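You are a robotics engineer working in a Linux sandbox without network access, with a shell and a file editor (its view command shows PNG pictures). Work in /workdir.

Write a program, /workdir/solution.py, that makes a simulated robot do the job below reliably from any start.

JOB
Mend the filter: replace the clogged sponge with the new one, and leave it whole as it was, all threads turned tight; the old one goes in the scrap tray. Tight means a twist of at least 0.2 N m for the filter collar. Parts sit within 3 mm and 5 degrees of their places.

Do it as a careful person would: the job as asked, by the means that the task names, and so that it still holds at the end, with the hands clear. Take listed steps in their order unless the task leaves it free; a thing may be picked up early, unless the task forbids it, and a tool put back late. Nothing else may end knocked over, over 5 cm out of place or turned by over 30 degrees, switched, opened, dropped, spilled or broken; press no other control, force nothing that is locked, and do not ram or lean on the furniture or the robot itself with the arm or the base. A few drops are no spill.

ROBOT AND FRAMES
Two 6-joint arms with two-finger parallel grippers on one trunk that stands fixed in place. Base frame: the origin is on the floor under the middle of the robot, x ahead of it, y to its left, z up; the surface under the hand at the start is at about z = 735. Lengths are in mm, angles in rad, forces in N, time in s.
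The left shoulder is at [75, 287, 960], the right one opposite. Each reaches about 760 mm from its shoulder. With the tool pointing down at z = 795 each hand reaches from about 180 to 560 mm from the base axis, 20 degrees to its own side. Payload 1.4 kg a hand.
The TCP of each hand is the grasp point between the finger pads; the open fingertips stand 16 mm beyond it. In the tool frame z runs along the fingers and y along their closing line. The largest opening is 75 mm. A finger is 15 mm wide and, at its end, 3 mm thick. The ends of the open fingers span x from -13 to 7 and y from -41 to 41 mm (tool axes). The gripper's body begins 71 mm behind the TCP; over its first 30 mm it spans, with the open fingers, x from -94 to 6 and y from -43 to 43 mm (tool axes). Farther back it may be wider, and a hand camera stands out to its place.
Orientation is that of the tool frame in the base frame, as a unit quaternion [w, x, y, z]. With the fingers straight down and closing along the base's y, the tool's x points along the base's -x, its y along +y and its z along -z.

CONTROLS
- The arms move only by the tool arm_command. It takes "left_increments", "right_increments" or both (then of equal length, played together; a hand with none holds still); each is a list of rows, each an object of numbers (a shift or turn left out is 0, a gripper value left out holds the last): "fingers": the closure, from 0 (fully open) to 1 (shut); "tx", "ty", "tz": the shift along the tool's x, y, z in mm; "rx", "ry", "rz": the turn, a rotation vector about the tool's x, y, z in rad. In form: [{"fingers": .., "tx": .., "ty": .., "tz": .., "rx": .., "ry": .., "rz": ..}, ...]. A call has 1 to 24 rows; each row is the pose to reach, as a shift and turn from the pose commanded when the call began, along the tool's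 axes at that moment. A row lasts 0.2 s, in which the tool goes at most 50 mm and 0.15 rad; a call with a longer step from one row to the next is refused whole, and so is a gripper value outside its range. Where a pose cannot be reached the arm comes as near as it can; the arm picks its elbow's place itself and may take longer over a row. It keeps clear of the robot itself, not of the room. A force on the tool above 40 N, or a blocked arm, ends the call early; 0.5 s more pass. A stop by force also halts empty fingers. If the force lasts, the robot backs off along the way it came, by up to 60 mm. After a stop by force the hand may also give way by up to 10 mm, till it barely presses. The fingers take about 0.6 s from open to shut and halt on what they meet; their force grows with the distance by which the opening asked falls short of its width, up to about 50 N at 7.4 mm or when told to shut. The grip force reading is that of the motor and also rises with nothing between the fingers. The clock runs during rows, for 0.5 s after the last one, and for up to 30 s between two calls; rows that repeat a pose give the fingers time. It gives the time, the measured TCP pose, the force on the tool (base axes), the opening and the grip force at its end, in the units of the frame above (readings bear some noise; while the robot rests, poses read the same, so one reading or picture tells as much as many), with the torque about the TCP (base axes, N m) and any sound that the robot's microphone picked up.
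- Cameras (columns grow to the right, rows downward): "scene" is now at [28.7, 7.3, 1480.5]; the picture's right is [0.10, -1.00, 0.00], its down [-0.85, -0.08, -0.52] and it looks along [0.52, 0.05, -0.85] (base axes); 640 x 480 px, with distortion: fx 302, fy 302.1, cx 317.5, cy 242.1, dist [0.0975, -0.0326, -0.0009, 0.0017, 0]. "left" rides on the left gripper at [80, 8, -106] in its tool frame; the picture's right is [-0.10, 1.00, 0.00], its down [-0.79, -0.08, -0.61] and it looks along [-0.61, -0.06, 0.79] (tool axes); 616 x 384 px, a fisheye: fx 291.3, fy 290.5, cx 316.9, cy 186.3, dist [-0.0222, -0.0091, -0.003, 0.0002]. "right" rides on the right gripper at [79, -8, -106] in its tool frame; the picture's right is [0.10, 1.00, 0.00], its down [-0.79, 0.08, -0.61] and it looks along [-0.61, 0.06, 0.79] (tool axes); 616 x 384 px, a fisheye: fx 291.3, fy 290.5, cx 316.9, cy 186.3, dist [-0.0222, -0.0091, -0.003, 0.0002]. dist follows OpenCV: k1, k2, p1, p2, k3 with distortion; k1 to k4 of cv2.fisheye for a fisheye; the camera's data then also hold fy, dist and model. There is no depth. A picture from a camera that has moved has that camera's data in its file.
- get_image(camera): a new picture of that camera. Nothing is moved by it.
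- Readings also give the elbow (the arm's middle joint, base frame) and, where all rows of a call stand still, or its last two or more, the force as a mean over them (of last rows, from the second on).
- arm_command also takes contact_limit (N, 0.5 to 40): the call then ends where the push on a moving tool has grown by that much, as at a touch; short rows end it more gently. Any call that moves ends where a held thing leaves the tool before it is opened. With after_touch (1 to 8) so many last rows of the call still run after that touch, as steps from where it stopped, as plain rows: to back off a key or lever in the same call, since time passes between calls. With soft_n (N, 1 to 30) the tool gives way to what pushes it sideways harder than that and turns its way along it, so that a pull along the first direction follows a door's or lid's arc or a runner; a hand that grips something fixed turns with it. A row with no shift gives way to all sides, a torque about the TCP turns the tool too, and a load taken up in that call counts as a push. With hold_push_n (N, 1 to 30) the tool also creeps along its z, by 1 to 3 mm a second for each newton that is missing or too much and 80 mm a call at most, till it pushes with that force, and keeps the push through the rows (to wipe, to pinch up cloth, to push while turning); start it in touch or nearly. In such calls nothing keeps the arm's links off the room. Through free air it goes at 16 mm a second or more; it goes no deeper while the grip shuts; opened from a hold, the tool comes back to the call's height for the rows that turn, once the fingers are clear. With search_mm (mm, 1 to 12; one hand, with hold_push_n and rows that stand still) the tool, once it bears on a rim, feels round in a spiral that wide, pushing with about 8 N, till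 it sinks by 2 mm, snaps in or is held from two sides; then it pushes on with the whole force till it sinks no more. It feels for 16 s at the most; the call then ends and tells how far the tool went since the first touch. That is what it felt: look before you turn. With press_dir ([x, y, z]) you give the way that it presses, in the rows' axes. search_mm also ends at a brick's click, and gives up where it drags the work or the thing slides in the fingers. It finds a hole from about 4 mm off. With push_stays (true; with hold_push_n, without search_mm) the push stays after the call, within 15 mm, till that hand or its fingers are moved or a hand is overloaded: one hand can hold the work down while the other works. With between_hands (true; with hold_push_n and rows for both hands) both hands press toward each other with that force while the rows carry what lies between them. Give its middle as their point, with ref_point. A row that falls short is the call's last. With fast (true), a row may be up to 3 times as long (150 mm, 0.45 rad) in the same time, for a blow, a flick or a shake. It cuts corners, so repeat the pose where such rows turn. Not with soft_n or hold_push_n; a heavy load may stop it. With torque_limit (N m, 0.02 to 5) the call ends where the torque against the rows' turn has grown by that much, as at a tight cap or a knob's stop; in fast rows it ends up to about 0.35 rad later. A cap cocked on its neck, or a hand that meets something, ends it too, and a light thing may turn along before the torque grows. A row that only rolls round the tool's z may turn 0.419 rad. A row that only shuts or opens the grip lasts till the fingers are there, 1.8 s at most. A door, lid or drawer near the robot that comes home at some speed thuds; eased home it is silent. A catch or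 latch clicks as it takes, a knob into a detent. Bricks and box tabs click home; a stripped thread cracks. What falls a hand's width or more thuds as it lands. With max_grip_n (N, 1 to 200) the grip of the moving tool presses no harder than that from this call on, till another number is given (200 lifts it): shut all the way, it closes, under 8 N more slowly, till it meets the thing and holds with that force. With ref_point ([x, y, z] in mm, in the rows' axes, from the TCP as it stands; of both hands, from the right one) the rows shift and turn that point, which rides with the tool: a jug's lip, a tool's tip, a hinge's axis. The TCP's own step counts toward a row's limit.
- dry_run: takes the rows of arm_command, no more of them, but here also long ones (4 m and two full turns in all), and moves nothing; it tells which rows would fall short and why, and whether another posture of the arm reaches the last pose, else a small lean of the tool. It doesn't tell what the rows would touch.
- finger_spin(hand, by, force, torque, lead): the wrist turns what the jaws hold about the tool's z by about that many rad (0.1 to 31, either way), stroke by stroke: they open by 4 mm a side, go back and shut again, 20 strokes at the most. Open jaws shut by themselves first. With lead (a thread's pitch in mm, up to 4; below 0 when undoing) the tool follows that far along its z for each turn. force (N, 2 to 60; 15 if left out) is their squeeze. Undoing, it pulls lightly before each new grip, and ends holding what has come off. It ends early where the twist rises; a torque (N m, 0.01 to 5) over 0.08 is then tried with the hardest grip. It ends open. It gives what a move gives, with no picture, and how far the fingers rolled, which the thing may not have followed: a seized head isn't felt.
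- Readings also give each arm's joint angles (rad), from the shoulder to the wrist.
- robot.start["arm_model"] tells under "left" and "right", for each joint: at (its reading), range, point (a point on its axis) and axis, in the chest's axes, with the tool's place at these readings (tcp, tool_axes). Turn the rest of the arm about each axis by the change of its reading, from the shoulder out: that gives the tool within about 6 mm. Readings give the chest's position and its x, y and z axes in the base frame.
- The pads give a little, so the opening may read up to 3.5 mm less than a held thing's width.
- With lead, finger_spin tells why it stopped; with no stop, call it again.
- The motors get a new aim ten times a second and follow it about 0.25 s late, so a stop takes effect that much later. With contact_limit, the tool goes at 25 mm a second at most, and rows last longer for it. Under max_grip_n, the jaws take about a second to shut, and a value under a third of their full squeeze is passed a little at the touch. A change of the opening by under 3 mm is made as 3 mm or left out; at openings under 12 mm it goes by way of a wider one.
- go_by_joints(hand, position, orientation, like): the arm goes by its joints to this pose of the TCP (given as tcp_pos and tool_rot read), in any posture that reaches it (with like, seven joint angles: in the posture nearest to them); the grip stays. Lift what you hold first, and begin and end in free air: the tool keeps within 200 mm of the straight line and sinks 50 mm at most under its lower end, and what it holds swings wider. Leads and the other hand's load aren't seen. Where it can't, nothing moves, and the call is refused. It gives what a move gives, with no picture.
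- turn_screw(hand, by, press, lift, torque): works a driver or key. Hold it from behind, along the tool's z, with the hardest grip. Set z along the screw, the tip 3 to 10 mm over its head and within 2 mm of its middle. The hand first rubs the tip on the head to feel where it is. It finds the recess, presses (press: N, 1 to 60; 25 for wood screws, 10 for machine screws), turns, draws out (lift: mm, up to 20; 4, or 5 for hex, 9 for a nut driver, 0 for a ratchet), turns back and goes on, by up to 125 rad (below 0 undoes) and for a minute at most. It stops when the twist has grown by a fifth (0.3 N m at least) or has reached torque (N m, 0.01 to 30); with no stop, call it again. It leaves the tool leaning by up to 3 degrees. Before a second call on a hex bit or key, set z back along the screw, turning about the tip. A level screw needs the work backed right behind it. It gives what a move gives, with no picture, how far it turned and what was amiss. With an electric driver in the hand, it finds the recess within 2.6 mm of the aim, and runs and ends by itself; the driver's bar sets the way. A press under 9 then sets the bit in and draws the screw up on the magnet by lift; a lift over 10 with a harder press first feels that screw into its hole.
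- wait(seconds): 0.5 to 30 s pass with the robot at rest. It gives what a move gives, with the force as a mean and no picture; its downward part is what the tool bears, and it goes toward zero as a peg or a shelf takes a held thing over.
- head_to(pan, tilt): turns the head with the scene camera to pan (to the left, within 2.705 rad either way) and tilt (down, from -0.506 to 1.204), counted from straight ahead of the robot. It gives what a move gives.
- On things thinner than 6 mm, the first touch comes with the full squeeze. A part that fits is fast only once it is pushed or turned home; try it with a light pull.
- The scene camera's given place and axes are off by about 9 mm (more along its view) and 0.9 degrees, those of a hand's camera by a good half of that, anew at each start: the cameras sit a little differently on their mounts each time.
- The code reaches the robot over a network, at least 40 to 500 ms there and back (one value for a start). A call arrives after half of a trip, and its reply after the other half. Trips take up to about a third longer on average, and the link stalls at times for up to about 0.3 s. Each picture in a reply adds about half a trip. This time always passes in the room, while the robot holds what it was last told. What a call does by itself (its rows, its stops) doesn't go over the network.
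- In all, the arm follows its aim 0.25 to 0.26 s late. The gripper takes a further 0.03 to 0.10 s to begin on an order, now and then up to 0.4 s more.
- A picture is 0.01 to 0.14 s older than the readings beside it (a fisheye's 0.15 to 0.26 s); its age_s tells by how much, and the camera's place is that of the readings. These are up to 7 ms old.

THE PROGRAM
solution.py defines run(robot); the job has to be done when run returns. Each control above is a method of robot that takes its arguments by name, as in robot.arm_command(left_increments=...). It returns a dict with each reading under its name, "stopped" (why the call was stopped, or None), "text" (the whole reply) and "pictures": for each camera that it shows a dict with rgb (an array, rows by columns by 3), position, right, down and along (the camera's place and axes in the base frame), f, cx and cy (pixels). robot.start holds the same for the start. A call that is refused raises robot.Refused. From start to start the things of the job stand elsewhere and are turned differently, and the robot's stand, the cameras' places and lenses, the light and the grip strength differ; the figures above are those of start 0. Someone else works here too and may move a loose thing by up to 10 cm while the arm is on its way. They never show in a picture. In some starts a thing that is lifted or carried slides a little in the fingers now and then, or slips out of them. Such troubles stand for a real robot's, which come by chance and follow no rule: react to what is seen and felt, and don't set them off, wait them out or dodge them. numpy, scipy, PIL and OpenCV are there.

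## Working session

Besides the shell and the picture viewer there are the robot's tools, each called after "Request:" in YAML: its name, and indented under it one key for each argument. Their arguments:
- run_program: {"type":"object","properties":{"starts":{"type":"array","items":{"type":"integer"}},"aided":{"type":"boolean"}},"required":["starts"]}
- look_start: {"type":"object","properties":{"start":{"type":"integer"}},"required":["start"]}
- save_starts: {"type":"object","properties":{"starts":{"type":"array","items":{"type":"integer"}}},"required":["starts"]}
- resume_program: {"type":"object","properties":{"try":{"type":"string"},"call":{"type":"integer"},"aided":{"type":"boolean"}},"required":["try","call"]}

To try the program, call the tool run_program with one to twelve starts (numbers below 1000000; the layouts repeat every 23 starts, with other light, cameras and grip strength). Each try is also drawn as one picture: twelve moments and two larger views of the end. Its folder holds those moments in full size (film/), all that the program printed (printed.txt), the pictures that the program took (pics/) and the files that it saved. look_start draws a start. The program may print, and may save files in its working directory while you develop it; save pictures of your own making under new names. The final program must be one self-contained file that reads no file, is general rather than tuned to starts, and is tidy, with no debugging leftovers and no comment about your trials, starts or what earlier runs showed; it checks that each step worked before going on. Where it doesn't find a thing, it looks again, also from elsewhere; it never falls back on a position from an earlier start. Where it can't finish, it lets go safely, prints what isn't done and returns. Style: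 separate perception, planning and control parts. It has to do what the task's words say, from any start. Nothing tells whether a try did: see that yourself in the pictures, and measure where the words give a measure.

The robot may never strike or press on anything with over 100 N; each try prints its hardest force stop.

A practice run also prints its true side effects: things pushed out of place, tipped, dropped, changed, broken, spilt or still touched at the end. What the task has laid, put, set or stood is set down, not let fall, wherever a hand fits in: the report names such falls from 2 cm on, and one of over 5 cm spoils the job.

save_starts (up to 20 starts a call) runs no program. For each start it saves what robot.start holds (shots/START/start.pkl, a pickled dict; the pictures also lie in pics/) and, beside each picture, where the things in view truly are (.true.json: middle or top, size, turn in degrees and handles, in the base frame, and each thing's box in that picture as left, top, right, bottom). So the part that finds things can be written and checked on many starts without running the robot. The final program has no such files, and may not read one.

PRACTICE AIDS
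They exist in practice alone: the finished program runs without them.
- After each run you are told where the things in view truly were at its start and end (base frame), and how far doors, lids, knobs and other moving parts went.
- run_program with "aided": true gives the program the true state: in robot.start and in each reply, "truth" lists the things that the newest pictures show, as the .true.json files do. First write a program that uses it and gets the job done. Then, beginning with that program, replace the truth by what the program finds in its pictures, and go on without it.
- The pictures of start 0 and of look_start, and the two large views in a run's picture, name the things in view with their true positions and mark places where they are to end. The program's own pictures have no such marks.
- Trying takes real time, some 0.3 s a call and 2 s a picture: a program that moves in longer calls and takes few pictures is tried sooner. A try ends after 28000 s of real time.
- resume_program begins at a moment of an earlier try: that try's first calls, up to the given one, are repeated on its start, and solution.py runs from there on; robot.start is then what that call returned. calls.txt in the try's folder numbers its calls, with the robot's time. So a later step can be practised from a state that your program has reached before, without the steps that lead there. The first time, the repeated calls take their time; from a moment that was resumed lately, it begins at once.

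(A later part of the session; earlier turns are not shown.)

Request:
run_program:
  starts: [161,162,163,164,165,166,167,168,169,170,171,172]

```text
start 161: the program ran to its end; ended at 733 s after 343 calls; force stops 0; side effects: none; picture: runs/029_start161/film.png
truly, at the start (base frame, mm): filter foot middle [433.0, 52.0, 805.0], turned -52.0 degrees; new sponge middle [517.0, -157.0, 769.0], turned 90.0 degrees; filter collar middle [433.0, 52.0, 842.0], turned -52.0 degrees; lift tube middle [433.0, 52.0, 895.0], turned -52.0 degrees; clogged sponge middle [433.0, 52.0, 809.0], turned -52.0 degrees; airlift scrap top [553.0, 227.0, 748.0], turned -90.0 degrees; scrap tray middle [553.0, 227.0, 755.0], turned -90.0 degrees; filter work board middle [601.0, 47.0, 739.0], turned -90.0 degrees
truly, at the end (base frame, mm): filter foot middle [432.0, 50.0, 805.0], turned -131.0 degrees; new sponge middle [433.0, 51.0, 809.0], turned 38.0 degrees; filter collar middle [432.0, 50.0, 842.0], turned 144.0 degrees; lift tube middle [432.0, 50.0, 895.0], turned -29.0 degrees; clogged sponge middle [555.0, 221.0, 773.0], turned -24.0 degrees; airlift scrap top [553.0, 227.0, 748.0], turned -90.0 degrees

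start 162: the program ran to its end; ended at 798 s after 376 calls; force stops 0; side effects: none; picture: runs/029_start162/film.png
truly, at the start (base frame, mm): filter foot middle [496.0, 22.0, 805.0], turned -76.0 degrees; new sponge middle [406.0, -122.0, 769.0], turned 163.0 degrees; filter collar middle [496.0, 22.0, 842.0], turned -76.0 degrees; lift tube middle [496.0, 22.0, 895.0], turned -76.0 degrees; clogged sponge middle [496.0, 22.0, 809.0], turned -76.0 degrees; airlift scrap top [473.0, 212.0, 748.0], turned -89.0 degrees; scrap tray middle [473.0, 212.0, 755.0], turned -89.0 degrees; filter work board middle [526.0, 33.0, 739.0], turned -89.0 degrees
truly, at the end (base frame, mm): filter foot middle [461.0, 34.0, 805.0], turned -100.0 degrees; new sponge middle [460.0, 34.0, 809.0], turned 142.0 degrees; filter collar middle [461.0, 34.0, 842.0], turned -47.0 degrees; lift tube middle [461.0, 34.0, 895.0], turned -77.0 degrees; clogged sponge middle [472.0, 215.0, 773.0], turned -43.0 degrees; airlift scrap top [473.0, 212.0, 748.0], turned -89.0 degrees; scrap tray middle [473.0, 212.0, 755.0], turned -89.0 degrees

start 163: the program ran to its end; ended at 828 s after 382 calls; force stops 0; side effects: none; picture: runs/029_start163/film.png
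truly, at the start (base frame, mm): filter foot middle [335.0, -82.0, 805.0], turned -124.0 degrees; new sponge middle [443.0, -258.0, 769.0], turned 96.0 degrees; filter collar middle [335.0, -82.0, 842.0], turned -124.0 degrees; lift tube middle [335.0, -82.0, 895.0], turned -124.0 degrees; clogged sponge middle [335.0, -82.0, 809.0], turned -124.0 degrees; airlift scrap top [470.0, 136.0, 748.0], turned -92.0 degrees; scrap tray middle [470.0, 136.0, 755.0], turned -92.0 degrees; filter work board middle [514.0, -45.0, 739.0], turned -92.0 degrees; filter leaflet middle [673.0, -51.0, 877.0], turned -92.0 degrees
truly, at the end (base frame, mm): filter foot middle [337.0, -79.0, 805.0], turned 166.0 degrees; new sponge middle [337.0, -79.0, 809.0], turned 42.0 degrees; filter collar middle [337.0, -79.0, 842.0], turned 96.0 degrees; lift tube middle [274.0, 146.0, 757.0], turned -179.0 degrees; clogged sponge middle [478.0, 140.0, 773.0], turned -86.0 degrees; airlift scrap top [471.0, 136.0, 748.0], turned -92.0 degrees
Gave up because no hand can get at the lift tube. Not done: push the lift tube home.

start 164: the program ran to its end; ended at 827 s after 346 calls; force stops 0; side effects: none; picture: runs/029_start164/film.png
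truly, at the start (base frame, mm): filter foot middle [346.0, -112.0, 805.0], turned -91.0 degrees; new sponge middle [510.0, -202.0, 769.0], turned 115.0 degrees; filter collar middle [346.0, -112.0, 842.0], turned -91.0 degrees; lift tube middle [346.0, -112.0, 895.0], turned -91.0 degrees; clogged sponge middle [346.0, -112.0, 809.0], turned -91.0 degrees; airlift scrap top [468.0, 185.0, 748.0], turned -91.0 degrees; scrap tray middle [468.0, 185.0, 755.0], turned -91.0 degrees; filter work board middle [514.0, 4.0, 739.0], turned -91.0 degrees
truly, at the end (base frame, mm): filter foot middle [353.0, -109.0, 805.0], turned -162.0 degrees; new sponge middle [354.0, -109.0, 809.0], turned 50.0 degrees; filter collar middle [353.0, -109.0, 842.0], turned 121.0 degrees; lift tube middle [353.0, -109.0, 895.0], turned -123.0 degrees; clogged sponge middle [466.0, 189.0, 773.0], turned -32.0 degrees; scrap tray middle [468.0, 185.0, 755.0], turned -91.0 degrees

start 165: the program ran to its end; ended at 727 s after 319 calls; force stops 1, the hardest at 40 N; side effects: none; picture: runs/029_start165/film.png
truly, at the start (base frame, mm): filter foot middle [437.0, -121.0, 805.0], turned -87.0 degrees; new sponge middle [378.0, -276.0, 769.0], turned 40.0 degrees; filter collar middle [437.0, -121.0, 842.0], turned -87.0 degrees; lift tube middle [437.0, -121.0, 895.0], turned -87.0 degrees; clogged sponge middle [437.0, -121.0, 809.0], turned -87.0 degrees; airlift scrap top [443.0, 80.0, 748.0], turned -86.0 degrees; scrap tray middle [443.0, 80.0, 755.0], turned -86.0 degrees; filter work board middle [504.0, -97.0, 739.0], turned -86.0 degrees; filter leaflet middle [662.0, -87.0, 877.0], turned -86.0 degrees
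truly, at the end (base frame, mm): filter foot middle [444.0, -114.0, 805.0], turned 136.0 degrees; new sponge middle [445.0, -115.0, 809.0], turned -57.0 degrees; filter collar middle [444.0, -114.0, 842.0], turned 164.0 degrees; lift tube middle [444.0, -114.0, 895.0], turned -63.0 degrees; clogged sponge middle [450.0, 82.0, 773.0], turned -61.0 degrees; airlift scrap top [443.0, 80.0, 748.0], turned -86.0 degrees

start 166: the program ran to its end; ended at 703 s after 321 calls; force stops 0; side effects: none; picture: runs/029_start166/film.png
truly, at the start (base frame, mm): filter foot middle [237.0, -197.0, 805.0], turned -156.0 degrees; filter collar middle [237.0, -197.0, 842.0], turned -156.0 degrees; lift tube middle [237.0, -197.0, 895.0], turned -156.0 degrees; clogged sponge middle [237.0, -197.0, 809.0], turned -156.0 degrees; airlift scrap top [453.0, -172.0, 748.0], turned -135.0 degrees; filter work board middle [361.0, -335.0, 739.0], turned -135.0 degrees; filter leaflet middle [474.0, -447.0, 877.0], turned -135.0 degrees; scrap tray middle [453.0, -172.0, 755.0], turned -135.0 degrees
truly, at the end (base frame, mm): filter foot middle [241.0, -198.0, 805.0], turned 68.0 degrees; new sponge middle [241.0, -198.0, 809.0], turned -10.0 degrees; filter collar middle [241.0, -198.0, 842.0], turned 107.0 degrees; lift tube middle [241.0, -198.0, 895.0], turned -109.0 degrees; clogged sponge middle [458.0, -175.0, 773.0], turned -137.0 degrees; airlift scrap top [453.0, -172.0, 748.0], turned -135.0 degrees; filter leaflet middle [474.0, -447.0, 877.0], turned -135.0 degrees; filter work board middle [361.0, -335.0, 739.0], turned -135.0 degrees; scrap tray middle [453.0, -172.0, 755.0], turned -135.0 degrees

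start 167: the program ran to its end; ended at 666 s after 320 calls; force stops 0; side effects: none; picture: runs/029_start167/film.png
truly, at the start (base frame, mm): filter foot middle [244.0, 166.0, 805.0], turned -63.0 degrees; new sponge middle [481.0, 189.0, 769.0], turned 70.0 degrees; filter collar middle [244.0, 166.0, 842.0], turned -63.0 degrees; lift tube middle [244.0, 166.0, 895.0], turned -63.0 degrees; clogged sponge middle [244.0, 166.0, 809.0], turned -63.0 degrees; airlift scrap top [210.0, 369.0, 748.0], turned -44.0 degrees; filter leaflet middle [485.0, 393.0, 877.0], turned -44.0 degrees; scrap tray middle [210.0, 369.0, 755.0], turned -44.0 degrees; filter work board middle [374.0, 279.0, 739.0], turned -44.0 degrees
truly, at the end (base frame, mm): filter foot middle [254.0, 168.0, 805.0], turned -125.0 degrees; new sponge middle [255.0, 167.0, 809.0], turned -49.0 degrees; filter collar middle [254.0, 168.0, 842.0], turned 119.0 degrees; lift tube middle [254.0, 168.0, 895.0], turned -38.0 degrees; clogged sponge middle [205.0, 371.0, 773.0], turned -31.0 degrees; airlift scrap top [210.0, 369.0, 748.0], turned -44.0 degrees; scrap tray middle [210.0, 369.0, 755.0], turned -44.0 degrees; filter leaflet middle [485.0, 393.0, 877.0], turned -44.0 degrees; filter work board middle [374.0, 279.0, 739.0], turned -44.0 degrees

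start 168: the program ran to its end; ended at 737 s after 327 calls; force stops 0; side effects: none; picture: runs/029_start168/film.png
truly, at the start (base frame, mm): filter foot middle [375.0, 20.0, 805.0], turned -54.0 degrees; new sponge middle [450.0, -153.0, 769.0], turned 165.0 degrees; filter collar middle [375.0, 20.0, 842.0], turned -54.0 degrees; lift tube middle [375.0, 20.0, 895.0], turned -54.0 degrees; clogged sponge middle [375.0, 20.0, 809.0], turned -54.0 degrees; airlift scrap top [457.0, 215.0, 748.0], turned -90.0 degrees; scrap tray middle [457.0, 215.0, 755.0], turned -90.0 degrees; filter work board middle [508.0, 35.0, 739.0], turned -90.0 degrees; filter leaflet middle [667.0, 36.0, 877.0], turned -90.0 degrees
truly, at the end (base frame, mm): filter foot middle [381.0, 16.0, 805.0], turned -152.0 degrees; new sponge middle [382.0, 15.0, 809.0], turned 94.0 degrees; filter collar middle [381.0, 16.0, 842.0], turned -164.0 degrees; lift tube middle [381.0, 16.0, 895.0], turned -20.0 degrees; clogged sponge middle [457.0, 215.0, 773.0], turned -30.0 degrees; airlift scrap top [458.0, 215.0, 748.0], turned -90.0 degrees; scrap tray middle [458.0, 215.0, 755.0], turned -90.0 degrees

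start 169: the program ran to its end; ended at 816 s after 363 calls; force stops 0; side effects: none; picture: runs/029_start169/film.png
truly, at the start (base frame, mm): filter foot middle [418.0, 88.0, 805.0], turned -101.0 degrees; new sponge middle [300.0, 64.0, 769.0], turned 32.0 degrees; filter collar middle [418.0, 88.0, 842.0], turned -101.0 degrees; lift tube middle [418.0, 88.0, 895.0], turned -101.0 degrees; clogged sponge middle [418.0, 88.0, 809.0], turned -101.0 degrees; airlift scrap top [397.0, 299.0, 748.0], turned -88.0 degrees; scrap tray middle [397.0, 299.0, 755.0], turned -88.0 degrees; filter work board middle [455.0, 121.0, 739.0], turned -88.0 degrees; filter leaflet middle [613.0, 128.0, 877.0], turned -88.0 degrees
truly, at the end (base frame, mm): filter foot middle [425.0, 79.0, 805.0], turned 179.0 degrees; new sponge middle [424.0, 78.0, 809.0], turned -16.0 degrees; filter collar middle [425.0, 79.0, 842.0], turned 96.0 degrees; lift tube middle [425.0, 79.0, 895.0], turned -127.0 degrees; clogged sponge middle [399.0, 295.0, 773.0], turned -67.0 degrees; airlift scrap top [397.0, 299.0, 748.0], turned -88.0 degrees; scrap tray middle [397.0, 299.0, 755.0], turned -88.0 degrees

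start 170: the program ran to its end; ended at 697 s after 337 calls; force stops 0; side effects: none; picture: runs/029_start170/film.png
truly, at the start (base frame, mm): filter foot middle [421.0, 15.0, 805.0], turned -89.0 degrees; new sponge middle [462.0, -159.0, 769.0], turned -37.0 degrees; filter collar middle [421.0, 15.0, 842.0], turned -89.0 degrees; lift tube middle [421.0, 15.0, 895.0], turned -89.0 degrees; clogged sponge middle [421.0, 15.0, 809.0], turned -89.0 degrees; airlift scrap top [410.0, 151.0, 748.0], turned -89.0 degrees; scrap tray middle [410.0, 151.0, 755.0], turned -89.0 degrees; filter work board middle [462.0, -28.0, 739.0], turned -89.0 degrees; filter leaflet middle [621.0, -25.0, 877.0], turned -89.0 degrees
truly, at the end (base frame, mm): filter foot middle [427.0, 7.0, 805.0], turned 138.0 degrees; new sponge middle [428.0, 8.0, 809.0], turned -99.0 degrees; filter collar middle [427.0, 7.0, 842.0], turned -165.0 degrees; lift tube middle [427.0, 7.0, 895.0], turned -62.0 degrees; clogged sponge middle [407.0, 147.0, 773.0], turned -69.0 degrees; airlift scrap top [410.0, 151.0, 748.0], turned -89.0 degrees; scrap tray middle [410.0, 151.0, 755.0], turned -89.0 degrees

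start 171: the program ran to its end; ended at 764 s after 365 calls; force stops 0; side effects: none; picture: runs/029_start171/film.png
truly, at the start (base frame, mm): filter foot middle [393.0, -117.0, 805.0], turned -78.0 degrees; new sponge middle [567.0, -303.0, 769.0], turned -76.0 degrees; filter collar middle [393.0, -117.0, 842.0], turned -78.0 degrees; lift tube middle [393.0, -117.0, 895.0], turned -78.0 degrees; clogged sponge middle [393.0, -117.0, 809.0], turned -78.0 degrees; airlift scrap top [497.0, 79.0, 748.0], turned -89.0 degrees; scrap tray middle [497.0, 79.0, 755.0], turned -89.0 degrees; filter work board middle [550.0, -100.0, 739.0], turned -89.0 degrees
truly, at the end (base frame, mm): filter foot middle [404.0, -120.0, 805.0], turned -166.0 degrees; new sponge middle [405.0, -120.0, 809.0], turned -72.0 degrees; filter collar middle [404.0, -120.0, 842.0], turned 118.0 degrees; lift tube middle [404.0, -120.0, 895.0], turned -102.0 degrees; clogged sponge middle [499.0, 79.0, 773.0], turned -54.0 degrees; airlift scrap top [497.0, 79.0, 748.0], turned -89.0 degrees

start 172: the program ran to its end; ended at 923 s after 412 calls; force stops 0; side effects: none; picture: runs/029_start172/film.png
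truly, at the start (base frame, mm): filter foot middle [462.0, 46.0, 805.0], turned -170.0 degrees; new sponge middle [414.0, -244.0, 769.0], turned -84.0 degrees; filter collar middle [462.0, 46.0, 842.0], turned -170.0 degrees; lift tube middle [462.0, 46.0, 895.0], turned -170.0 degrees; clogged sponge middle [462.0, 46.0, 809.0], turned -170.0 degrees; airlift scrap top [680.0, 76.0, 748.0], turned -134.0 degrees; filter work board middle [590.0, -88.0, 739.0], turned -134.0 degrees
truly, at the end (base frame, mm): filter foot middle [454.0, 57.0, 805.0], turned 50.0 degrees; new sponge middle [453.0, 57.0, 809.0], turned 144.0 degrees; filter collar middle [454.0, 57.0, 842.0], turned 75.0 degrees; lift tube middle [454.0, 57.0, 895.0], turned -173.0 degrees; clogged sponge middle [689.0, 83.0, 773.0], turned -152.0 degrees; airlift scrap top [680.0, 76.0, 748.0], turned -134.0 degrees
```

```bash
cd /workdir && ls runs/029_start163 && cat runs/029_start163/printed.txt && wc -l runs/029_start163/calls.txt && sed -n 285,400p runs/029_start163/calls.txt | cut -c1-200
```

```text
calls.txt
film
film.png
pics
printed.txt
solution.py
Gave up because no hand can get at the lift tube. Not done: push the lift tube home.
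382 runs/029_start163/calls.txt
285 591.4 s arm_command
286 594.0 s arm_command
287 596.6 s arm_command
288 599.2 s arm_command
289 601.7 s arm_command
290 602.9 s arm_command
291 604.1 s arm_command
292 605.5 s arm_command
293 609.5 s arm_command
294 613.2 s arm_command
295 613.3 s get_image
296 615.8 s arm_command
297 617.5 s arm_command
298 620.2 s arm_command
299 622.8 s arm_command
300 625.4 s arm_command
301 628.0 s arm_command
302 629.2 s arm_command
303 630.4 s arm_command
304 631.8 s arm_command
305 635.8 s arm_command
306 639.5 s arm_command
307 639.6 s get_image
308 642.1 s arm_command
309 644.2 s arm_command
310 647.0 s arm_command
311 649.6 s arm_command
312 652.2 s arm_command
313 653.3 s arm_command
314 654.5 s arm_command
315 655.9 s arm_command
316 660.5 s arm_command
317 664.9 s arm_command
318 664.9 s get_image
319 667.0 s arm_command
320 671.4 s arm_command
321 675.0 s arm_command
322 678.9 s arm_command
323 678.9 s get_image
324 708.5 s arm_command
325 708.7 s get_image
326 713.5 s arm_command
327 713.6 s get_image
328 715.6 s arm_command
329 717.8 s arm_command
330 720.0 s arm_command
331 722.1 s arm_command
332 722.2 s get_image
333 724.8 s arm_command
334 727.0 s arm_command
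335 729.2 s arm_command
336 729.3 s get_image
337 732.5 s arm_command
338 733.5 s arm_command
339 736.2 s arm_command
340 736.3 s get_image
341 739.8 s arm_command
342 740.8 s arm_command
343 742.9 s arm_command
344 746.3 s arm_command
345 746.4 s get_image
346 751.2 s arm_command
347 751.3 s get_image
348 756.4 s arm_command
349 756.5 s get_image
350 760.2 s arm_command
351 760.3 s get_image
352 762.7 s arm_command
353 763.9 s arm_command
354 765.7 s arm_command
355 769.4 s arm_command
356 769.5 s get_image
357 771.9 s arm_command
358 773.5 s arm_command
359 777.1 s arm_command
360 777.2 s get_image
361 779.6 s arm_command
362 784.6 s arm_command
363 789.4 s arm_command
364 789.5 s get_image
365 793.0 s arm_command
366 794.4 s arm_command
367 797.8 s arm_command
368 797.9 s get_image
369 800.3 s arm_command
370 803.6 s arm_command
371 803.7 s get_image
372 806.1 s arm_command
373 807.5 s arm_command
374 810.4 s arm_command
375 810.5 s get_image
376 813.0 s arm_command
377 815.9 s arm_command
378 815.9 s get_image
379 818.4 s arm_command
380 821.8 s arm_command
381 821.8 s get_image
382 827.8 s arm_command
```

View /workdir/runs/029_start163/film.png

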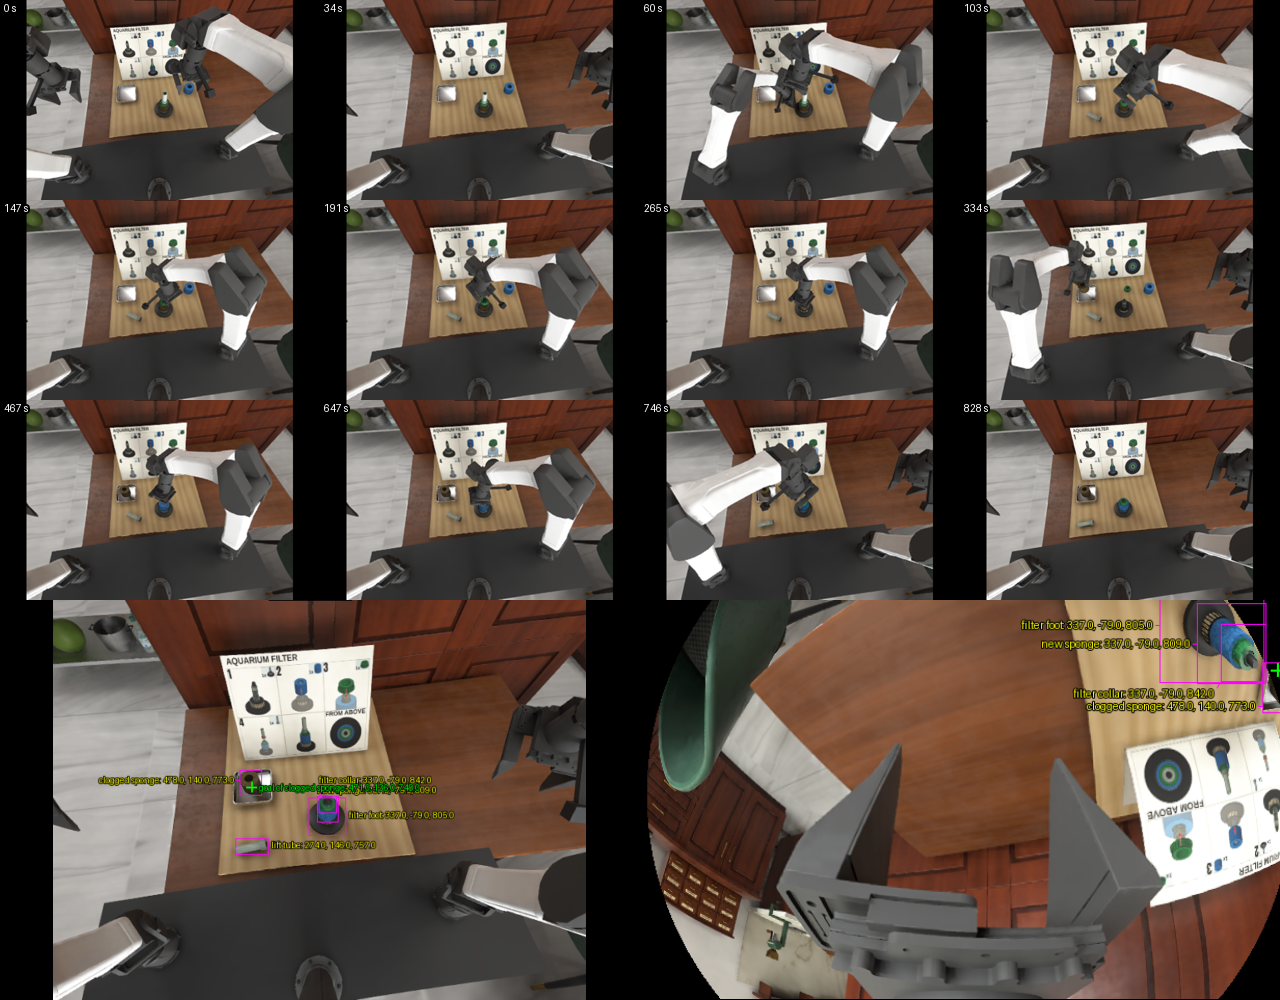

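```bash
cd /workdir && cat src/e_planning.py
```

```text
# =============================================================================
# Planning: postures, grips and routes
# =============================================================================

class Trouble(Exception):
    """A step went wrong in a way that another attempt may mend."""


REST = np.array([-0.55, -0.25, 1.75, 1.4, 1.57, 0.0])  # folded, and swung out of the other arm's way
STIFFNESS = np.array([80.0, 80.0, 80.0, 10.0, 10.0, 10.0])  # N m of torque to a rad by which a joint's command leads
LEAST_BEND = 0.5  # of the elbow
ROOM, OWN_ROOM = 32.0, 18.0  # clearance that is wanted round an arm, and between a hand and the robot's body
HOLD_RADIUS = 43.0  # where on the foot's disc the second hand presses
# By its own readings, the robot keeps a hand out of this box and this far from the shoulder.
KEEP_OUT, SHOULDER_RADIUS = Box(Pose((0, 0, 432)), (163, 433, 432)), 72.0
# Tilts of the hand with which each part may be held, the best first.
COLLAR_TILTS = (0.25, 0.12, 0.36)
TUBE_TILTS = (0.18, 0.3, 0.45)
SPONGE_TILTS = (0.25, 0.4, 0.1, 0.55, -0.05, 0.7, -0.2, 0.85, -0.32)


def tool_frame(position, yaw, tilt=0.0, tilt_yaw=None):
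    """The tool pointing down with its body toward yaw, its fingers then swung by tilt toward tilt_yaw."""
    upright = turn(UP * yaw) @ np.diag([-1.0, 1.0, -1.0])
    return Pose(position, turn(heading((yaw if tilt_yaw is None else tilt_yaw) - np.pi / 2) * tilt) @ upright)


def grip_at(height, tilt, inset=3.5):
    """The tool in a part's own frame; the inset puts the part's axis well within the pads."""
    return tool_frame((-inset, 0, height), 0.0, tilt)


def beads(start, end, radius, count):
    return [(*point, radius) for point in np.linspace(start, end, count)]


# Spheres (x, y, z, radius) in tool axes; a finger's y counts from its pad.
FINGER_BEADS = np.array(
    [(2, 1.5, 12, 4), (-4, 1.5, 12, 4), (1, 2.5, 3, 5), (-10, 2.5, 3, 5)] + beads((0, 4, -9), (-19, 4, -9), 6, 3)
    + beads((-2, 7, -23), (-28, 7, -23), 8, 3) + beads((-4, 10, -39), (-48, 10, -39), 11, 4)
    + beads((-6, 13, -56), (-88, 13, -56), 14, 5))
HAND_BEADS = np.array(
    [bead for y in (-31, -10, 10, 31) for bead in beads((-6, y, -73), (-92, y, -73), 13, 5)]
    + [(-82, 0, -94, 18)] + beads((-44, 0, -95), (-44, 0, -175), 33, 4)
    + beads((0, 0, -116), (66, 0, -116), 11, 5) + [(86, 0, -113, 22)])


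def hand_spheres(tool, opening):
    fingers = FINGER_BEADS + (0, opening / 2, 0, 0)
    hand = np.vstack([fingers, fingers * (1, -1, 1, 1), HAND_BEADS])
    return np.column_stack([tool.apply(hand[:, :3]), hand[:, 3]])


class Kinematics:
    """An arm's chain of joints, from the robot's own description of it."""

    def __init__(self, model, chest):
        self.used = [i for i, (low, high) in enumerate(model["range"]) if high > low]
        self.home = np.array(model["at"])[self.used]
        self.limits = np.array(model["range"])[self.used]
        self.points = chest.apply(np.array(model["point"])[self.used])
        self.axes = unit(np.array(model["axis"])[self.used]) @ chest.R.T
        self.tool = chest * Pose(model["tcp"], Rotation.from_matrix(np.array(model["tool_axes"]).T).as_matrix())
        self.shoulder = self.points[0]

    def chain(self, q):
        """The tool's pose, and a point on each joint's axis and that axis."""
        R, shift = np.eye(3), np.zeros(3)
        points, axes = np.empty((6, 3)), np.empty((6, 3))
        for i in range(6):
            points[i], axes[i] = R @ self.points[i] + shift, R @ self.axes[i]
            R = R @ turn(self.axes[i] * (q[i] - self.home[i]))
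            shift = points[i] - R @ self.points[i]
        return Pose(shift, R) * self.tool, points, axes

    def forward(self, q):
        return self.chain(q)[0]

    def jacobian(self, q):
        """The TCP's shift and the tool's turn for each joint, as columns."""
        tool, points, axes = self.chain(q)
        return np.cross(axes, tool.p - points).T, axes.T

    def inverse(self, pose, seed):
        """Joint angles that come nearest to the pose, and the miss (mm, with 200 mm to a rad)."""
        q = np.array(seed, float)
        for _ in range(30):
            tool, points, axes = self.chain(q)
            miss = np.r_[pose.p - tool.p, 200 * rotvec(pose.R @ tool.R.T)]
            if norm(miss) < 0.02:
                break
            jacobian = np.vstack([np.cross(axes, tool.p - points).T, 200 * axes.T])
            step = jacobian.T @ np.linalg.solve(jacobian @ jacobian.T + 30 * np.eye(6), miss)
            moved = np.clip(q + step * min(1.0, 0.5 / np.abs(step).max()), *(self.limits + (-0.12, 0.12)).T)
            if np.abs(moved - q).max() < 1e-5:
                break
            q = moved
        return q, norm(miss)

    def spheres(self, q, opening):
        """Spheres (x, y, z, radius) that cover the hand, the wrist and both long links."""
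        tool, points, axes = self.chain(q)
        wrist = tool.apply((-44, 0, -168))
        links = (beads(wrist + 58 * axes[4], wrist + 80 * axes[4], 40, 2)
                 + beads(points[3] - 15 * axes[3], points[3] + 15 * axes[3], 38, 2)
                 + beads(points[3], points[2], 42, 7)[1:] + beads(points[2], points[1], 52, 5)[:-1])
        return np.vstack([hand_spheres(tool, opening), links])

    def own_room(self, q, opening):
        """The room between the hand and the robot's body, as the robot itself reckons it."""
        hand = hand_spheres(self.forward(q), opening)
        from_box = KEEP_OUT.distance(hand[:, :3])
        from_box[-1] += 10  # the camera may come nearer
        from_shoulder = np.linalg.norm(hand[:, :3] - self.shoulder, axis=1) - SHOULDER_RADIUS
        return (np.minimum(from_box, from_shoulder) - hand[:, 3]).min()

    def margin(self, q):
        """How far the joint that is nearest to its end is from it."""
        return np.minimum(q - self.limits[:, 0], self.limits[:, 1] - q).min()

    def within_limits(self, q):
        return np.clip(q, *(self.limits + (0.03, -0.03)).T)


def sphere_gaps(spheres, others):
    return (cdist(spheres[:, :3], others[:, :3]) - others[:, 3]).min(axis=1) - spheres[:, 3]


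def best_of(options):
    """Of options that are (cost, choice), the one that costs least."""
    return min(options, key=lambda option: option[0], default=(np.inf, None))


def cheapest(options, failure):
    """The choice that costs least; a Trouble if none can be had."""
    cost, choice = best_of(options)
    if np.isinf(cost):
        raise Trouble(failure)
    return choice


class Planner:
    """Chooses arms, grips, places and routes that are in reach and clear of the scene."""

    def __init__(self, scene, arms):
        self.scene, self.arms = scene, arms

    def other(self, arm):
        return self.arms[arm is self.arms[0]]

    def gaps(self, arm, spheres, ignore, other_spheres):
        """The room round each of an arm's spheres."""
        centres = spheres[:, :3]
        room = np.min([solid.distance(centres - arm.shift if solid in TRUNK else centres)
                       for solid in self.scene.solids(*ignore)] + [centres[:, 2] - BOARD_Z], axis=0)
        return np.minimum(room - spheres[:, 3], sphere_gaps(spheres, other_spheres) - 8)

    def rate(self, arm, tool, opening, ignore=(), seed=None):
        """The cost of a pose with the other arm at rest (inf if it can't be had), and its joint angles."""
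        if seed is None:
            seed = np.array([-arm.side * arm.azimuth(tool.p), 0.6, 1.6, 0.7, 1.57, 0])
        q, miss = arm.solve(tool, seed)
        margin = arm.kinematics.margin(q)
        if miss > 1 or margin < 0.06 or q[2] < LEAST_BEND:
            return np.inf, q
        spheres, own_room = arm.spheres(q, opening), arm.own_room(q, opening)
        gaps = self.gaps(arm, spheres, ignore, self.other(arm).spheres(REST, FULL_OPENING))
        wanted = np.clip(0.25 * np.linalg.norm(spheres[:, :3] - tool.p, axis=1), 2, ROOM)
        shortages = [(0.2 - margin) / 0.1, (1.0 - q[2]) / 0.25, (wanted - gaps).max() / 8, (OWN_ROOM - own_room) / 5]
        return (float((np.maximum(shortages, 0) ** 2).sum()) if gaps.min() > -1 and own_room > 2 else np.inf), q

    # --- looking ---

    def viewpoints(self, arm, target, thing=None):
        """Rated joint angles from which the hand's camera sees a point."""
        solids, azimuth = self.scene.solids(thing), arm.azimuth(target)
        corners = target + np.array([(0, 0, 0), (30, 0, 0), (-30, 0, 0), (0, 30, 0), (0, -30, 0)])
        distances, slants, spins = (310, 380, 450), (0.6, 0.73, 0.45, 0.95), (0, -0.5, 0.5, -1, 1, -1.5, 1.5)
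        for distance, slant, spin in itertools.product(distances, slants, spins):
            eye = target + distance * (UP * np.cos(slant) - heading(azimuth + spin) * np.sin(slant))
            tool = tool_frame(eye, azimuth + spin, max(0.25, slant - 0.5))
            cost, q = self.rate(arm, tool.shifted(-tool.R @ arm.mount.p), FULL_OPENING)
            hidden = np.any([solid.hits(eye, unit(corners - eye))[0] < distance - 30 for solid in solids], axis=0)
            yield cost + 6 * hidden.mean() + distance / 150 + 3 * abs(slant - 0.6) + 0.6 * abs(spin), q

    # --- taking and placing ---

    def stations(self, arm, pose, grip, rise, ignore, opening=FULL_OPENING):
        """Rated frames of a part at a pose, spun about its axis, to hold it by a grip there and rise mm above."""
        if pose.standing:
            azimuth = arm.azimuth(pose.p)
            frames = [(abs(spin), Pose.upright(pose.p, azimuth + spin)) for spin in np.arange(-2.4, 2.41, 0.4)]
        else:
            frames = [(0.0, Pose.along(pose.p, pose.axis) * Pose.upright((0, 0, 0), bearing(pose.axis) + spin))
                      for spin in (0, np.pi)]
        for cost, frame in frames:
            low, q = self.rate(arm, frame * grip, opening, ignore)
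            if np.isfinite(low):
                high = self.rate(arm, (frame * grip).shifted(UP * rise), opening, ignore, q)[0]
                yield 0.7 * cost + low + 0.5 * high, frame

    def pick_arguments(self, part):
        """How far the hand rises over a part that it takes, and what it may come close to."""
        if part in self.scene.filter.levels:
            return POST_TOP + 22 - self.scene.filter.levels[part], (self.scene.filter,)
        return 55.0, (part,)

    def pickups(self, arm, part, grip, pose=None):
        """Rated frames in which a part can be taken by a grip."""
        return self.stations(arm, pose or self.scene.pose_of(part), grip, *self.pick_arguments(part))

    @staticmethod
    def way_out(arm):
        """The level shift that brings an arm's load out from under the plate, so that it can be lifted."""
        middle = PLATE.pose.local(arm.load_pose.apply(UP * arm.load.height / 2) - arm.shift)
        outside = level(middle - np.clip(middle, -PLATE.half, PLATE.half))
        return unit(outside) * max(arm.load.radius + 18 - norm(outside), 0)

    def transfer(self, part, tilts):
        """The arm and the grip with which a part is best taken and brought to where it belongs, or None."""
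        scene, best, least = self.scene, None, np.inf
        if not scene.pose_of(part).standing:
            return None
        for arm, tilt in itertools.product(self.arms, tilts):
            grip = grip_at(part.grip_height, tilt)
            cost = 4 * abs(tilt - tilts[0]) + best_of(self.pickups(arm, part, grip))[0]
            if cost < least:
                cost += best_of(self.deliveries(arm, part, grip))[0]
            if cost < least:
                best, least = (arm, grip), cost
        return best

    def deliveries(self, arm, part, grip):
        """Rated frames in which a part, held by a grip, is brought to where it belongs."""
        scene = self.scene
        if part is scene.old_sponge:
            floor = scene.tray.pose.raised(TRAY_FLOOR - TRAY_RIM / 2)
            return [(cost + norm(aside) / 6, frame) for aside in plane_grid(14, 14, 14.0)
                    for cost, frame in self.stations(arm, Pose(floor.apply(aside)), grip, 45, (scene.tray, part))]
        seat = scene.filter.pose.raised(part.seat)
        if part is scene.collar:
            return [(cost, Pose.upright(seat.p, high)) for cost, (_, high) in self.sweeps(arm, grip)]
        return self.stations(arm, seat, grip, POST_TOP + 25 - part.seat, (scene.filter, part))

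    def free_places(self, arm, part, count=10):
        """Rated poses on the board to stand a part, well away from all else."""
        points = self.scene.floor_points(20.0, -45.0)
        room = self.scene.room(points, part)
        reach = np.linalg.norm(level(points - arm.kinematics.shoulder), axis=1)
        way = np.linalg.norm(points - (self.scene.filter.pose or self.scene.board).p, axis=1)
        cost = (np.maximum(105 - room, 0) / 22) ** 2 + (np.abs(reach - 370) / 110) ** 2 + way / 250
        return [(cost[i], Pose(points[i])) for i in np.argsort(cost)[:3 * count:3]]

    def parking(self, arm, part, grip, count=10):
        """Rated frames in which a part, held by a grip, can be stood on the board."""
        return [(cost + extra, frame) for cost, place in self.free_places(arm, part, count)
                for extra, frame in self.stations(arm, place, grip, 50, (part,))]

    def landings(self, arm, part, grip, lying):
        """Rated frames in which to leave a part: upright, leaning so little that it rocks upright, or handily lying."""
        topple = np.arctan2(part.radius, part.height / 2)
        for cost, place in self.free_places(arm, part, 3):
            for lean in np.array([0, 0.28, 0.55] if lying else [0]) * topple * np.sign(grip.axis[0]):
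                leaning = Pose(UP * part.radius * abs(np.sin(lean)), turn((0, lean, 0)))
                for extra, frame in self.stations(arm, place, leaning * grip, 50, (part,)):
                    yield cost + extra + 3 * abs(lean) / topple, frame * leaning
            for away in (-1.9, 1.9, np.pi) if lying else ():
                axis = heading(arm.azimuth(place.p) + away)
                pose = Pose.along(place.p + UP * part.radius - axis * part.height / 2, axis)
                for extra, frame in self.stations(arm, pose, grip, 50, (part,)):
                    yield cost + extra + 18, frame

    def rearrangement(self, part):
        """For a part that lies or is hard to get at: the arm and grip to move it with, and its frames from and to."""
        pose = self.scene.pose_of(part)
        if pose.standing:
            poses, heights, tilts = [pose], [part.grip_height], np.arange(-0.9, 1.1, 0.15)
        else:
            poses = [pose] + [Pose.along(pose.apply(UP * part.height), -pose.axis)] * part.reversible
            heights = (0.55 * part.height, 0.78 * part.height)
            tilts = np.outer((-1, 1), np.arange(0.7, 2.4, 0.15)).ravel()
        picks = []
        for arm, height, tilt in itertools.product(self.arms, heights, tilts):
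            grip = grip_at(height, tilt, 2.0 if pose.standing else np.sign(tilt) * max(18 - part.shape[-1][0], 0))
            cost, frame = best_of(option for end in poses for option in self.pickups(arm, part, grip, end))
            picks.append((cost + 1.5 * abs(tilt), arm, grip, frame))
        options = [(np.inf, None)]
        for cost, arm, grip, frame in sorted(picks, key=lambda option: option[0]):
            if cost < min(option[0] for option in options) - 2:
                options += [(cost + extra, (arm, grip, frame, landing))
                            for extra, landing in self.landings(arm, part, grip, not pose.standing)]
        return cheapest(options, f"no hand can get at the {part.name}")

    # --- work on the filter ---

    def overreach(self, points):
        """By how much a filter at these points is too far off for both hands to work on it."""
        reach = [np.linalg.norm(level(points - arm.kinematics.shoulder), axis=-1) for arm in self.arms]
        return np.maximum(np.minimum(*reach) - 480, np.maximum(*reach) - 610)

    def removal(self):
        """For bringing the filter nearer: the arm, its grip, the filter's frame, and the way to a free place."""
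        foot = self.scene.filter
        ways = level(self.scene.floor_points(10.0, -60.0) - foot.pose.p)
        room = np.min([self.scene.room(foot.pose.p + share * ways, foot) for share in (0.5, 1.0)], axis=0)
        way = ways[np.argmin(np.linalg.norm(ways, axis=1) + 4 * np.maximum(self.overreach(foot.pose.p + ways) + 14, 0)
                             + 2 * np.maximum(85 - room, 0))]
        options = []
        for arm, tilt in itertools.product(self.arms, np.arange(0.2, 1.0, 0.12)):
            grip = grip_at(foot.handle[0], tilt)
            for cost, frame in self.stations(arm, foot.pose, grip, 50, (foot,)):
                arrival = self.rate(arm, frame.shifted(way) * grip, FULL_OPENING, (foot,))[0]
                options.append((cost + 3 * tilt + arrival, (arm, grip, frame, way)))
        return cheapest(options, "the filter is out of reach")

    @staticmethod
    def softness(arm, q):
        """How far the command has to lead the TCP for each newton of upright force (mm)."""
        shifts, _ = arm.kinematics.jacobian(q + arm.offset)
        return norm(shifts @ arm.straining(UP, q))

    def holds(self, arm):
        """Rated poses, in the foot's frame, with the shut fingertips on the foot's disc."""
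        foot = self.scene.filter
        azimuth = arm.azimuth(foot.pose.p)
        stack = Body(foot.shape[1:], foot.pose)
        sides, spins = np.arange(-1.8, 1.81, 0.45), np.arange(-1.6, 1.61, 0.8)
        for side, lean, skew, spin in itertools.product(sides, (0.42, 0.55, 0.68), (-0.65, 0, 0.65), spins):
            tip = UP * FOOT[0][2] - heading(azimuth + side) * HOLD_RADIUS
            hold = tool_frame(tip, azimuth + spin, lean, azimuth + side + skew).raised(-TIP_REACH)
            cost, q = self.rate(arm, hold.shifted(foot.pose.p), 0.0, (foot,))
            if np.isfinite(cost):
                spheres = arm.spheres(q, 0.0)
                gaps = stack.distance(spheres[:, :3]) - spheres[:, 3]
                wanted = np.clip(0.2 * np.linalg.norm(spheres[:, :3] - foot.pose.p - tip, axis=1), 4, 14)
                leaving = arm.solve(hold.shifted(foot.pose.p + 0.6 * level(hold.p) + UP * 20), q)[0]
                shortages = [(wanted - gaps).max() / 3, (OWN_ROOM - arm.own_room(leaving, 0.0)) / 5]
                if gaps.min() > 3:
                    yield cost + self.softness(arm, q) + (np.maximum(shortages, 0) ** 2).sum(), hold, q

    def pulls(self, arm):
        """Rated frames and grips for pulling the tube off."""
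        tube = self.scene.tube
        for tilt in TUBE_TILTS:
            grip = grip_at(tube.grip_height, tilt)
            for cost, frame in self.stations(arm, self.scene.pose_of(tube), grip, 60, (self.scene.filter,), 45.0):
                q = self.rate(arm, frame * grip, 45.0)[1]
                yield cost + self.softness(arm, q), frame, grip, q

    def tug(self, shunned):
        """For pulling the tube: the holding arm and its pose on the foot, and the pulling arm's frame and grip."""
        options = []
        for holder in self.arms:
            puller = self.other(holder)
            holds = sorted(self.holds(holder), key=lambda option: option[0])[:60]
            pulls = sorted(self.pulls(puller), key=lambda option: option[0])[:12]
            holding = [np.vstack([holder.spheres(q + holder.straining(-UP * push, q), 0.0) for push in (0, 25)])
                       for _, _, q in holds]
            for pull_cost, frame, grip, q in pulls:
                pulling = np.vstack([puller.spheres(q + puller.straining(UP * pull, q), 45.0) for pull in (0, 35)])
                for (hold_cost, hold, _), spheres in zip(holds, holding):
                    gap = sphere_gaps(spheres, pulling).min()
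                    again = sum(arm is holder and hold.gap(tried)[1] < 0.4 for arm, tried in shunned)
                    cost = pull_cost + hold_cost + max((ROOM - gap) / 10, 0) ** 2 + 3 * again
                    options.append((cost if gap > 5 else np.inf, (holder, hold, frame, grip)))
        return cheapest(options, "the two hands can't both get at the filter")

    def sweeps(self, arm, grip):
        """Rated pairs of yaws between which a hand can swing the collar."""
        collar, foot = self.scene.collar, self.scene.filter
        yaws = arm.azimuth(foot.pose.p) + np.arange(-1.75, 1.76, 0.25)
        down, up = ([self.rate(arm, Pose.upright(foot.pose.p + UP * height, yaw) * grip, 62.0, (foot, collar))[0]
                     for yaw in yaws] for height in (collar.seat + 2, POST_TOP + 22))
        return [(max(down[i:j + 1]) + 0.2 * (up[i] + up[j]) + 16 / (yaws[j] - yaws[i]), (yaws[i], yaws[j]))
                for i, j in itertools.combinations(range(len(yaws)), 2) if j - i >= 5]

    def strokes(self, arms):
        """For turning the collar: the arm, its grip, and the yaws between which it can sweep."""
        options = []
        for arm, tilt in itertools.product(arms, COLLAR_TILTS):
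            grip = grip_at(self.scene.collar.grip_height, tilt)
            options += [(cost + 8 * abs(tilt - COLLAR_TILTS[0]), (arm, grip, *yaws))
                        for cost, yaws in self.sweeps(arm, grip)]
        return cheapest(options, "no hand can turn the collar")

    # --- routes ---

    def detours(self, arm, q):
        """Ways out of a posture: up or to the arm's own side, folding the arm, or both."""
        def fold(q, share):
            return q + share * np.r_[0, (REST - q)[1:]]

        ways = [[], [fold(q, 0.4)], [fold(q, 1.0)]]
        for shift in ((0, 0, 60), (0, 0, 130), (0, 110 * arm.side, 15)):
            raised, miss = arm.solve(arm.pose_at(q).shifted(shift), q)
            if miss < 1 and raised[2] > LEAST_BEND and arm.kinematics.margin(raised) > 0.04:
                ways += [[raised], [raised, fold(raised, 0.6)]]
        return ways

    def route(self, arm, goal, opening):
        """Joint angles, a row apart, from where the arm is to a goal, rated by the room (mm) that they lack."""
        other = self.other(arm)
        other_spheres = np.vstack([other.spheres(q, other.opening) for q in (other.q, other.q + other.lead)])

        def room(q):
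            return np.array([self.gaps(arm, arm.spheres(q, opening), (), other_spheres).min(),
                             arm.own_room(q, opening)])

        def rows(corners):
            path = [corners[0]]
            for start, end in zip(corners, corners[1:]):
                shift, angle = arm.pose_at(start).gap(arm.pose_at(end))
                count = int(max(shift / 34, angle / 0.11, np.abs(end - start).max() / 0.12)) + 2
                path += list(np.linspace(start, end, count)[1:])
            return path

        ends = [(arm.pose_at(q).p, room(q)) for q in (arm.q, goal)]
        paths = sorted((rows([arm.q] + out + back[::-1] + [goal])
                        for out in self.detours(arm, arm.q) for back in self.detours(arm, goal)), key=len)
        best, least = paths[0], np.inf
        for path in paths:
            shortage = 0.0
            for q in path[1:-1]:
                tcp = arm.pose_at(q).p
                wanted = np.min([(ROOM, OWN_ROOM)] + [gap - 1 + 0.15 * norm(tcp - end) for end, gap in ends], axis=0)
                shortage = max(shortage, *(wanted - room(q)))
                if shortage >= least:
                    break
            if shortage < least:
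                best, least = path, shortage
            if least <= 0:
                break
        return least, best[1:]
```

```bash
cd /workdir && ls runs/029_start163/pics | grep png | tr '\n' ' '; echo; sed -n 1,60p runs/029_start163/calls.txt | cut -c1-100 | tr '\n' ';'; cat mont.py; ls runs/029_start163/film
```

```text
000_left.png 000_right.png 000_scene.png 006_scene.png 007_scene.png 010_left.png 014_right.png 020_left.png 022_left.png 026_left.png 034_right.png 040_right.png 049_right.png 053_right.png 060_right.png 063_right.png 066_right.png 068_right.png 087_right.png 100_right.png 114_right.png 128_right.png 141_right.png 152_right.png 154_right.png 156_right.png 163_right.png 167_left.png 169_left.png 171_left.png 177_left.png 185_left.png 187_left.png 190_left.png 196_left.png 198_left.png 202_right.png 204_right.png 208_right.png 210_right.png 215_right.png 218_right.png 220_right.png 224_right.png 229_right.png 231_right.png 233_right.png 237_right.png 240_right.png 242_right.png 247_right.png 251_right.png 255_right.png 259_right.png 263_right.png 268_right.png 270_right.png 272_right.png 274_right.png 283_right.png 298_right.png 312_right.png 327_right.png 340_right.png 352_right.png 364_right.png 369_left.png 372_left.png 374_left.png 379_left.png 383_left.png 387_left.png 393_left.png 395_scene.png 397_left.png 399_left.png 404_left.png 408_left.png 412_right.png 417_right.png 420_right.png 424_right.png 427_right.png 430_right.png 
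1 1.8 s arm_command;2 4.0 s arm_command;3 6.1 s arm_command;4 9.1 s arm_command;5 9.2 s get_image;6 10.2 s get_image;7 17.0 s arm_command;8 17.1 s get_image;9 22.3 s arm_command;10 26.3 s arm_command;11 26.4 s get_image;12 33.8 s arm_command;13 35.5 s arm_command;14 39.6 s arm_command;15 39.7 s get_image;16 41.8 s arm_command;17 41.9 s get_image;18 44.2 s arm_command;19 46.4 s arm_command;20 46.5 s get_image;21 48.9 s arm_command;22 51.1 s arm_command;23 53.2 s arm_command;24 54.8 s arm_command;25 59.7 s arm_command;26 59.8 s get_image;27 61.9 s arm_command;28 64.1 s arm_command;29 66.3 s arm_command;30 68.5 s arm_command;31 68.5 s get_image;32 69.9 s arm_command;33 72.3 s arm_command;34 74.7 s arm_command;35 75.6 s arm_command;36 76.8 s arm_command;37 78.8 s arm_command;38 78.9 s get_image;39 83.7 s arm_command;40 87.4 s arm_command;41 87.5 s get_image;42 89.6 s arm_command;43 93.8 s arm_command;44 95.0 s arm_command;45 96.1 s arm_command;46 97.7 s arm_command;47 97.8 s get_image;48 102.9 s arm_command;49 103.1 s get_image;50 108.5 s arm_command;51 108.6 s get_image;52 110.6 s arm_command;53 110.6 s get_image;54 113.0 s arm_command;55 114.7 s arm_command;56 115.9 s arm_command;57 118.1 s arm_command;58 120.2 s arm_command;59 122.4 s arm_command;60 124.3 s arm_command;import sys
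from PIL import Image, ImageDraw
def mont(files,out='tmp/m.png',cols=3,scale=1.0,crop=None,rot=False):
    ims=[]
    for f in files:
        im=Image.open(f).convert('RGB') if isinstance(f,str) else Image.fromarray(f)
        if crop: im=im.crop(crop)
        if rot: im=im.rotate(180)
        im=im.resize((int(im.width*scale),int(im.height*scale)),Image.LANCZOS)
        if isinstance(f,str): ImageDraw.Draw(im).text((3,3),f.split('/')[-1],fill=(255,255,0))
        ims.append(im)
    w=max(i.width for i in ims);h=max(i.height for i in ims)
    W=Image.new('RGB',(w*min(cols,len(ims)),h*((len(ims)+cols-1)//cols)))
    for i,im in enumerate(ims): W.paste(im,(w*(i%cols),h*(i//cols)))
    W.save(out)
if __name__=='__main__':
    mont(sys.argv[3:],cols=int(sys.argv[1]),scale=float(sys.argv[2]))
00_0s.png
01_34s.png
02_60s.png
03_103s.png
04_147s.png
05_191s.png
06_265s.png
07_334s.png
08_467s.png
09_647s.png
10_746s.png
11_828s.png
```

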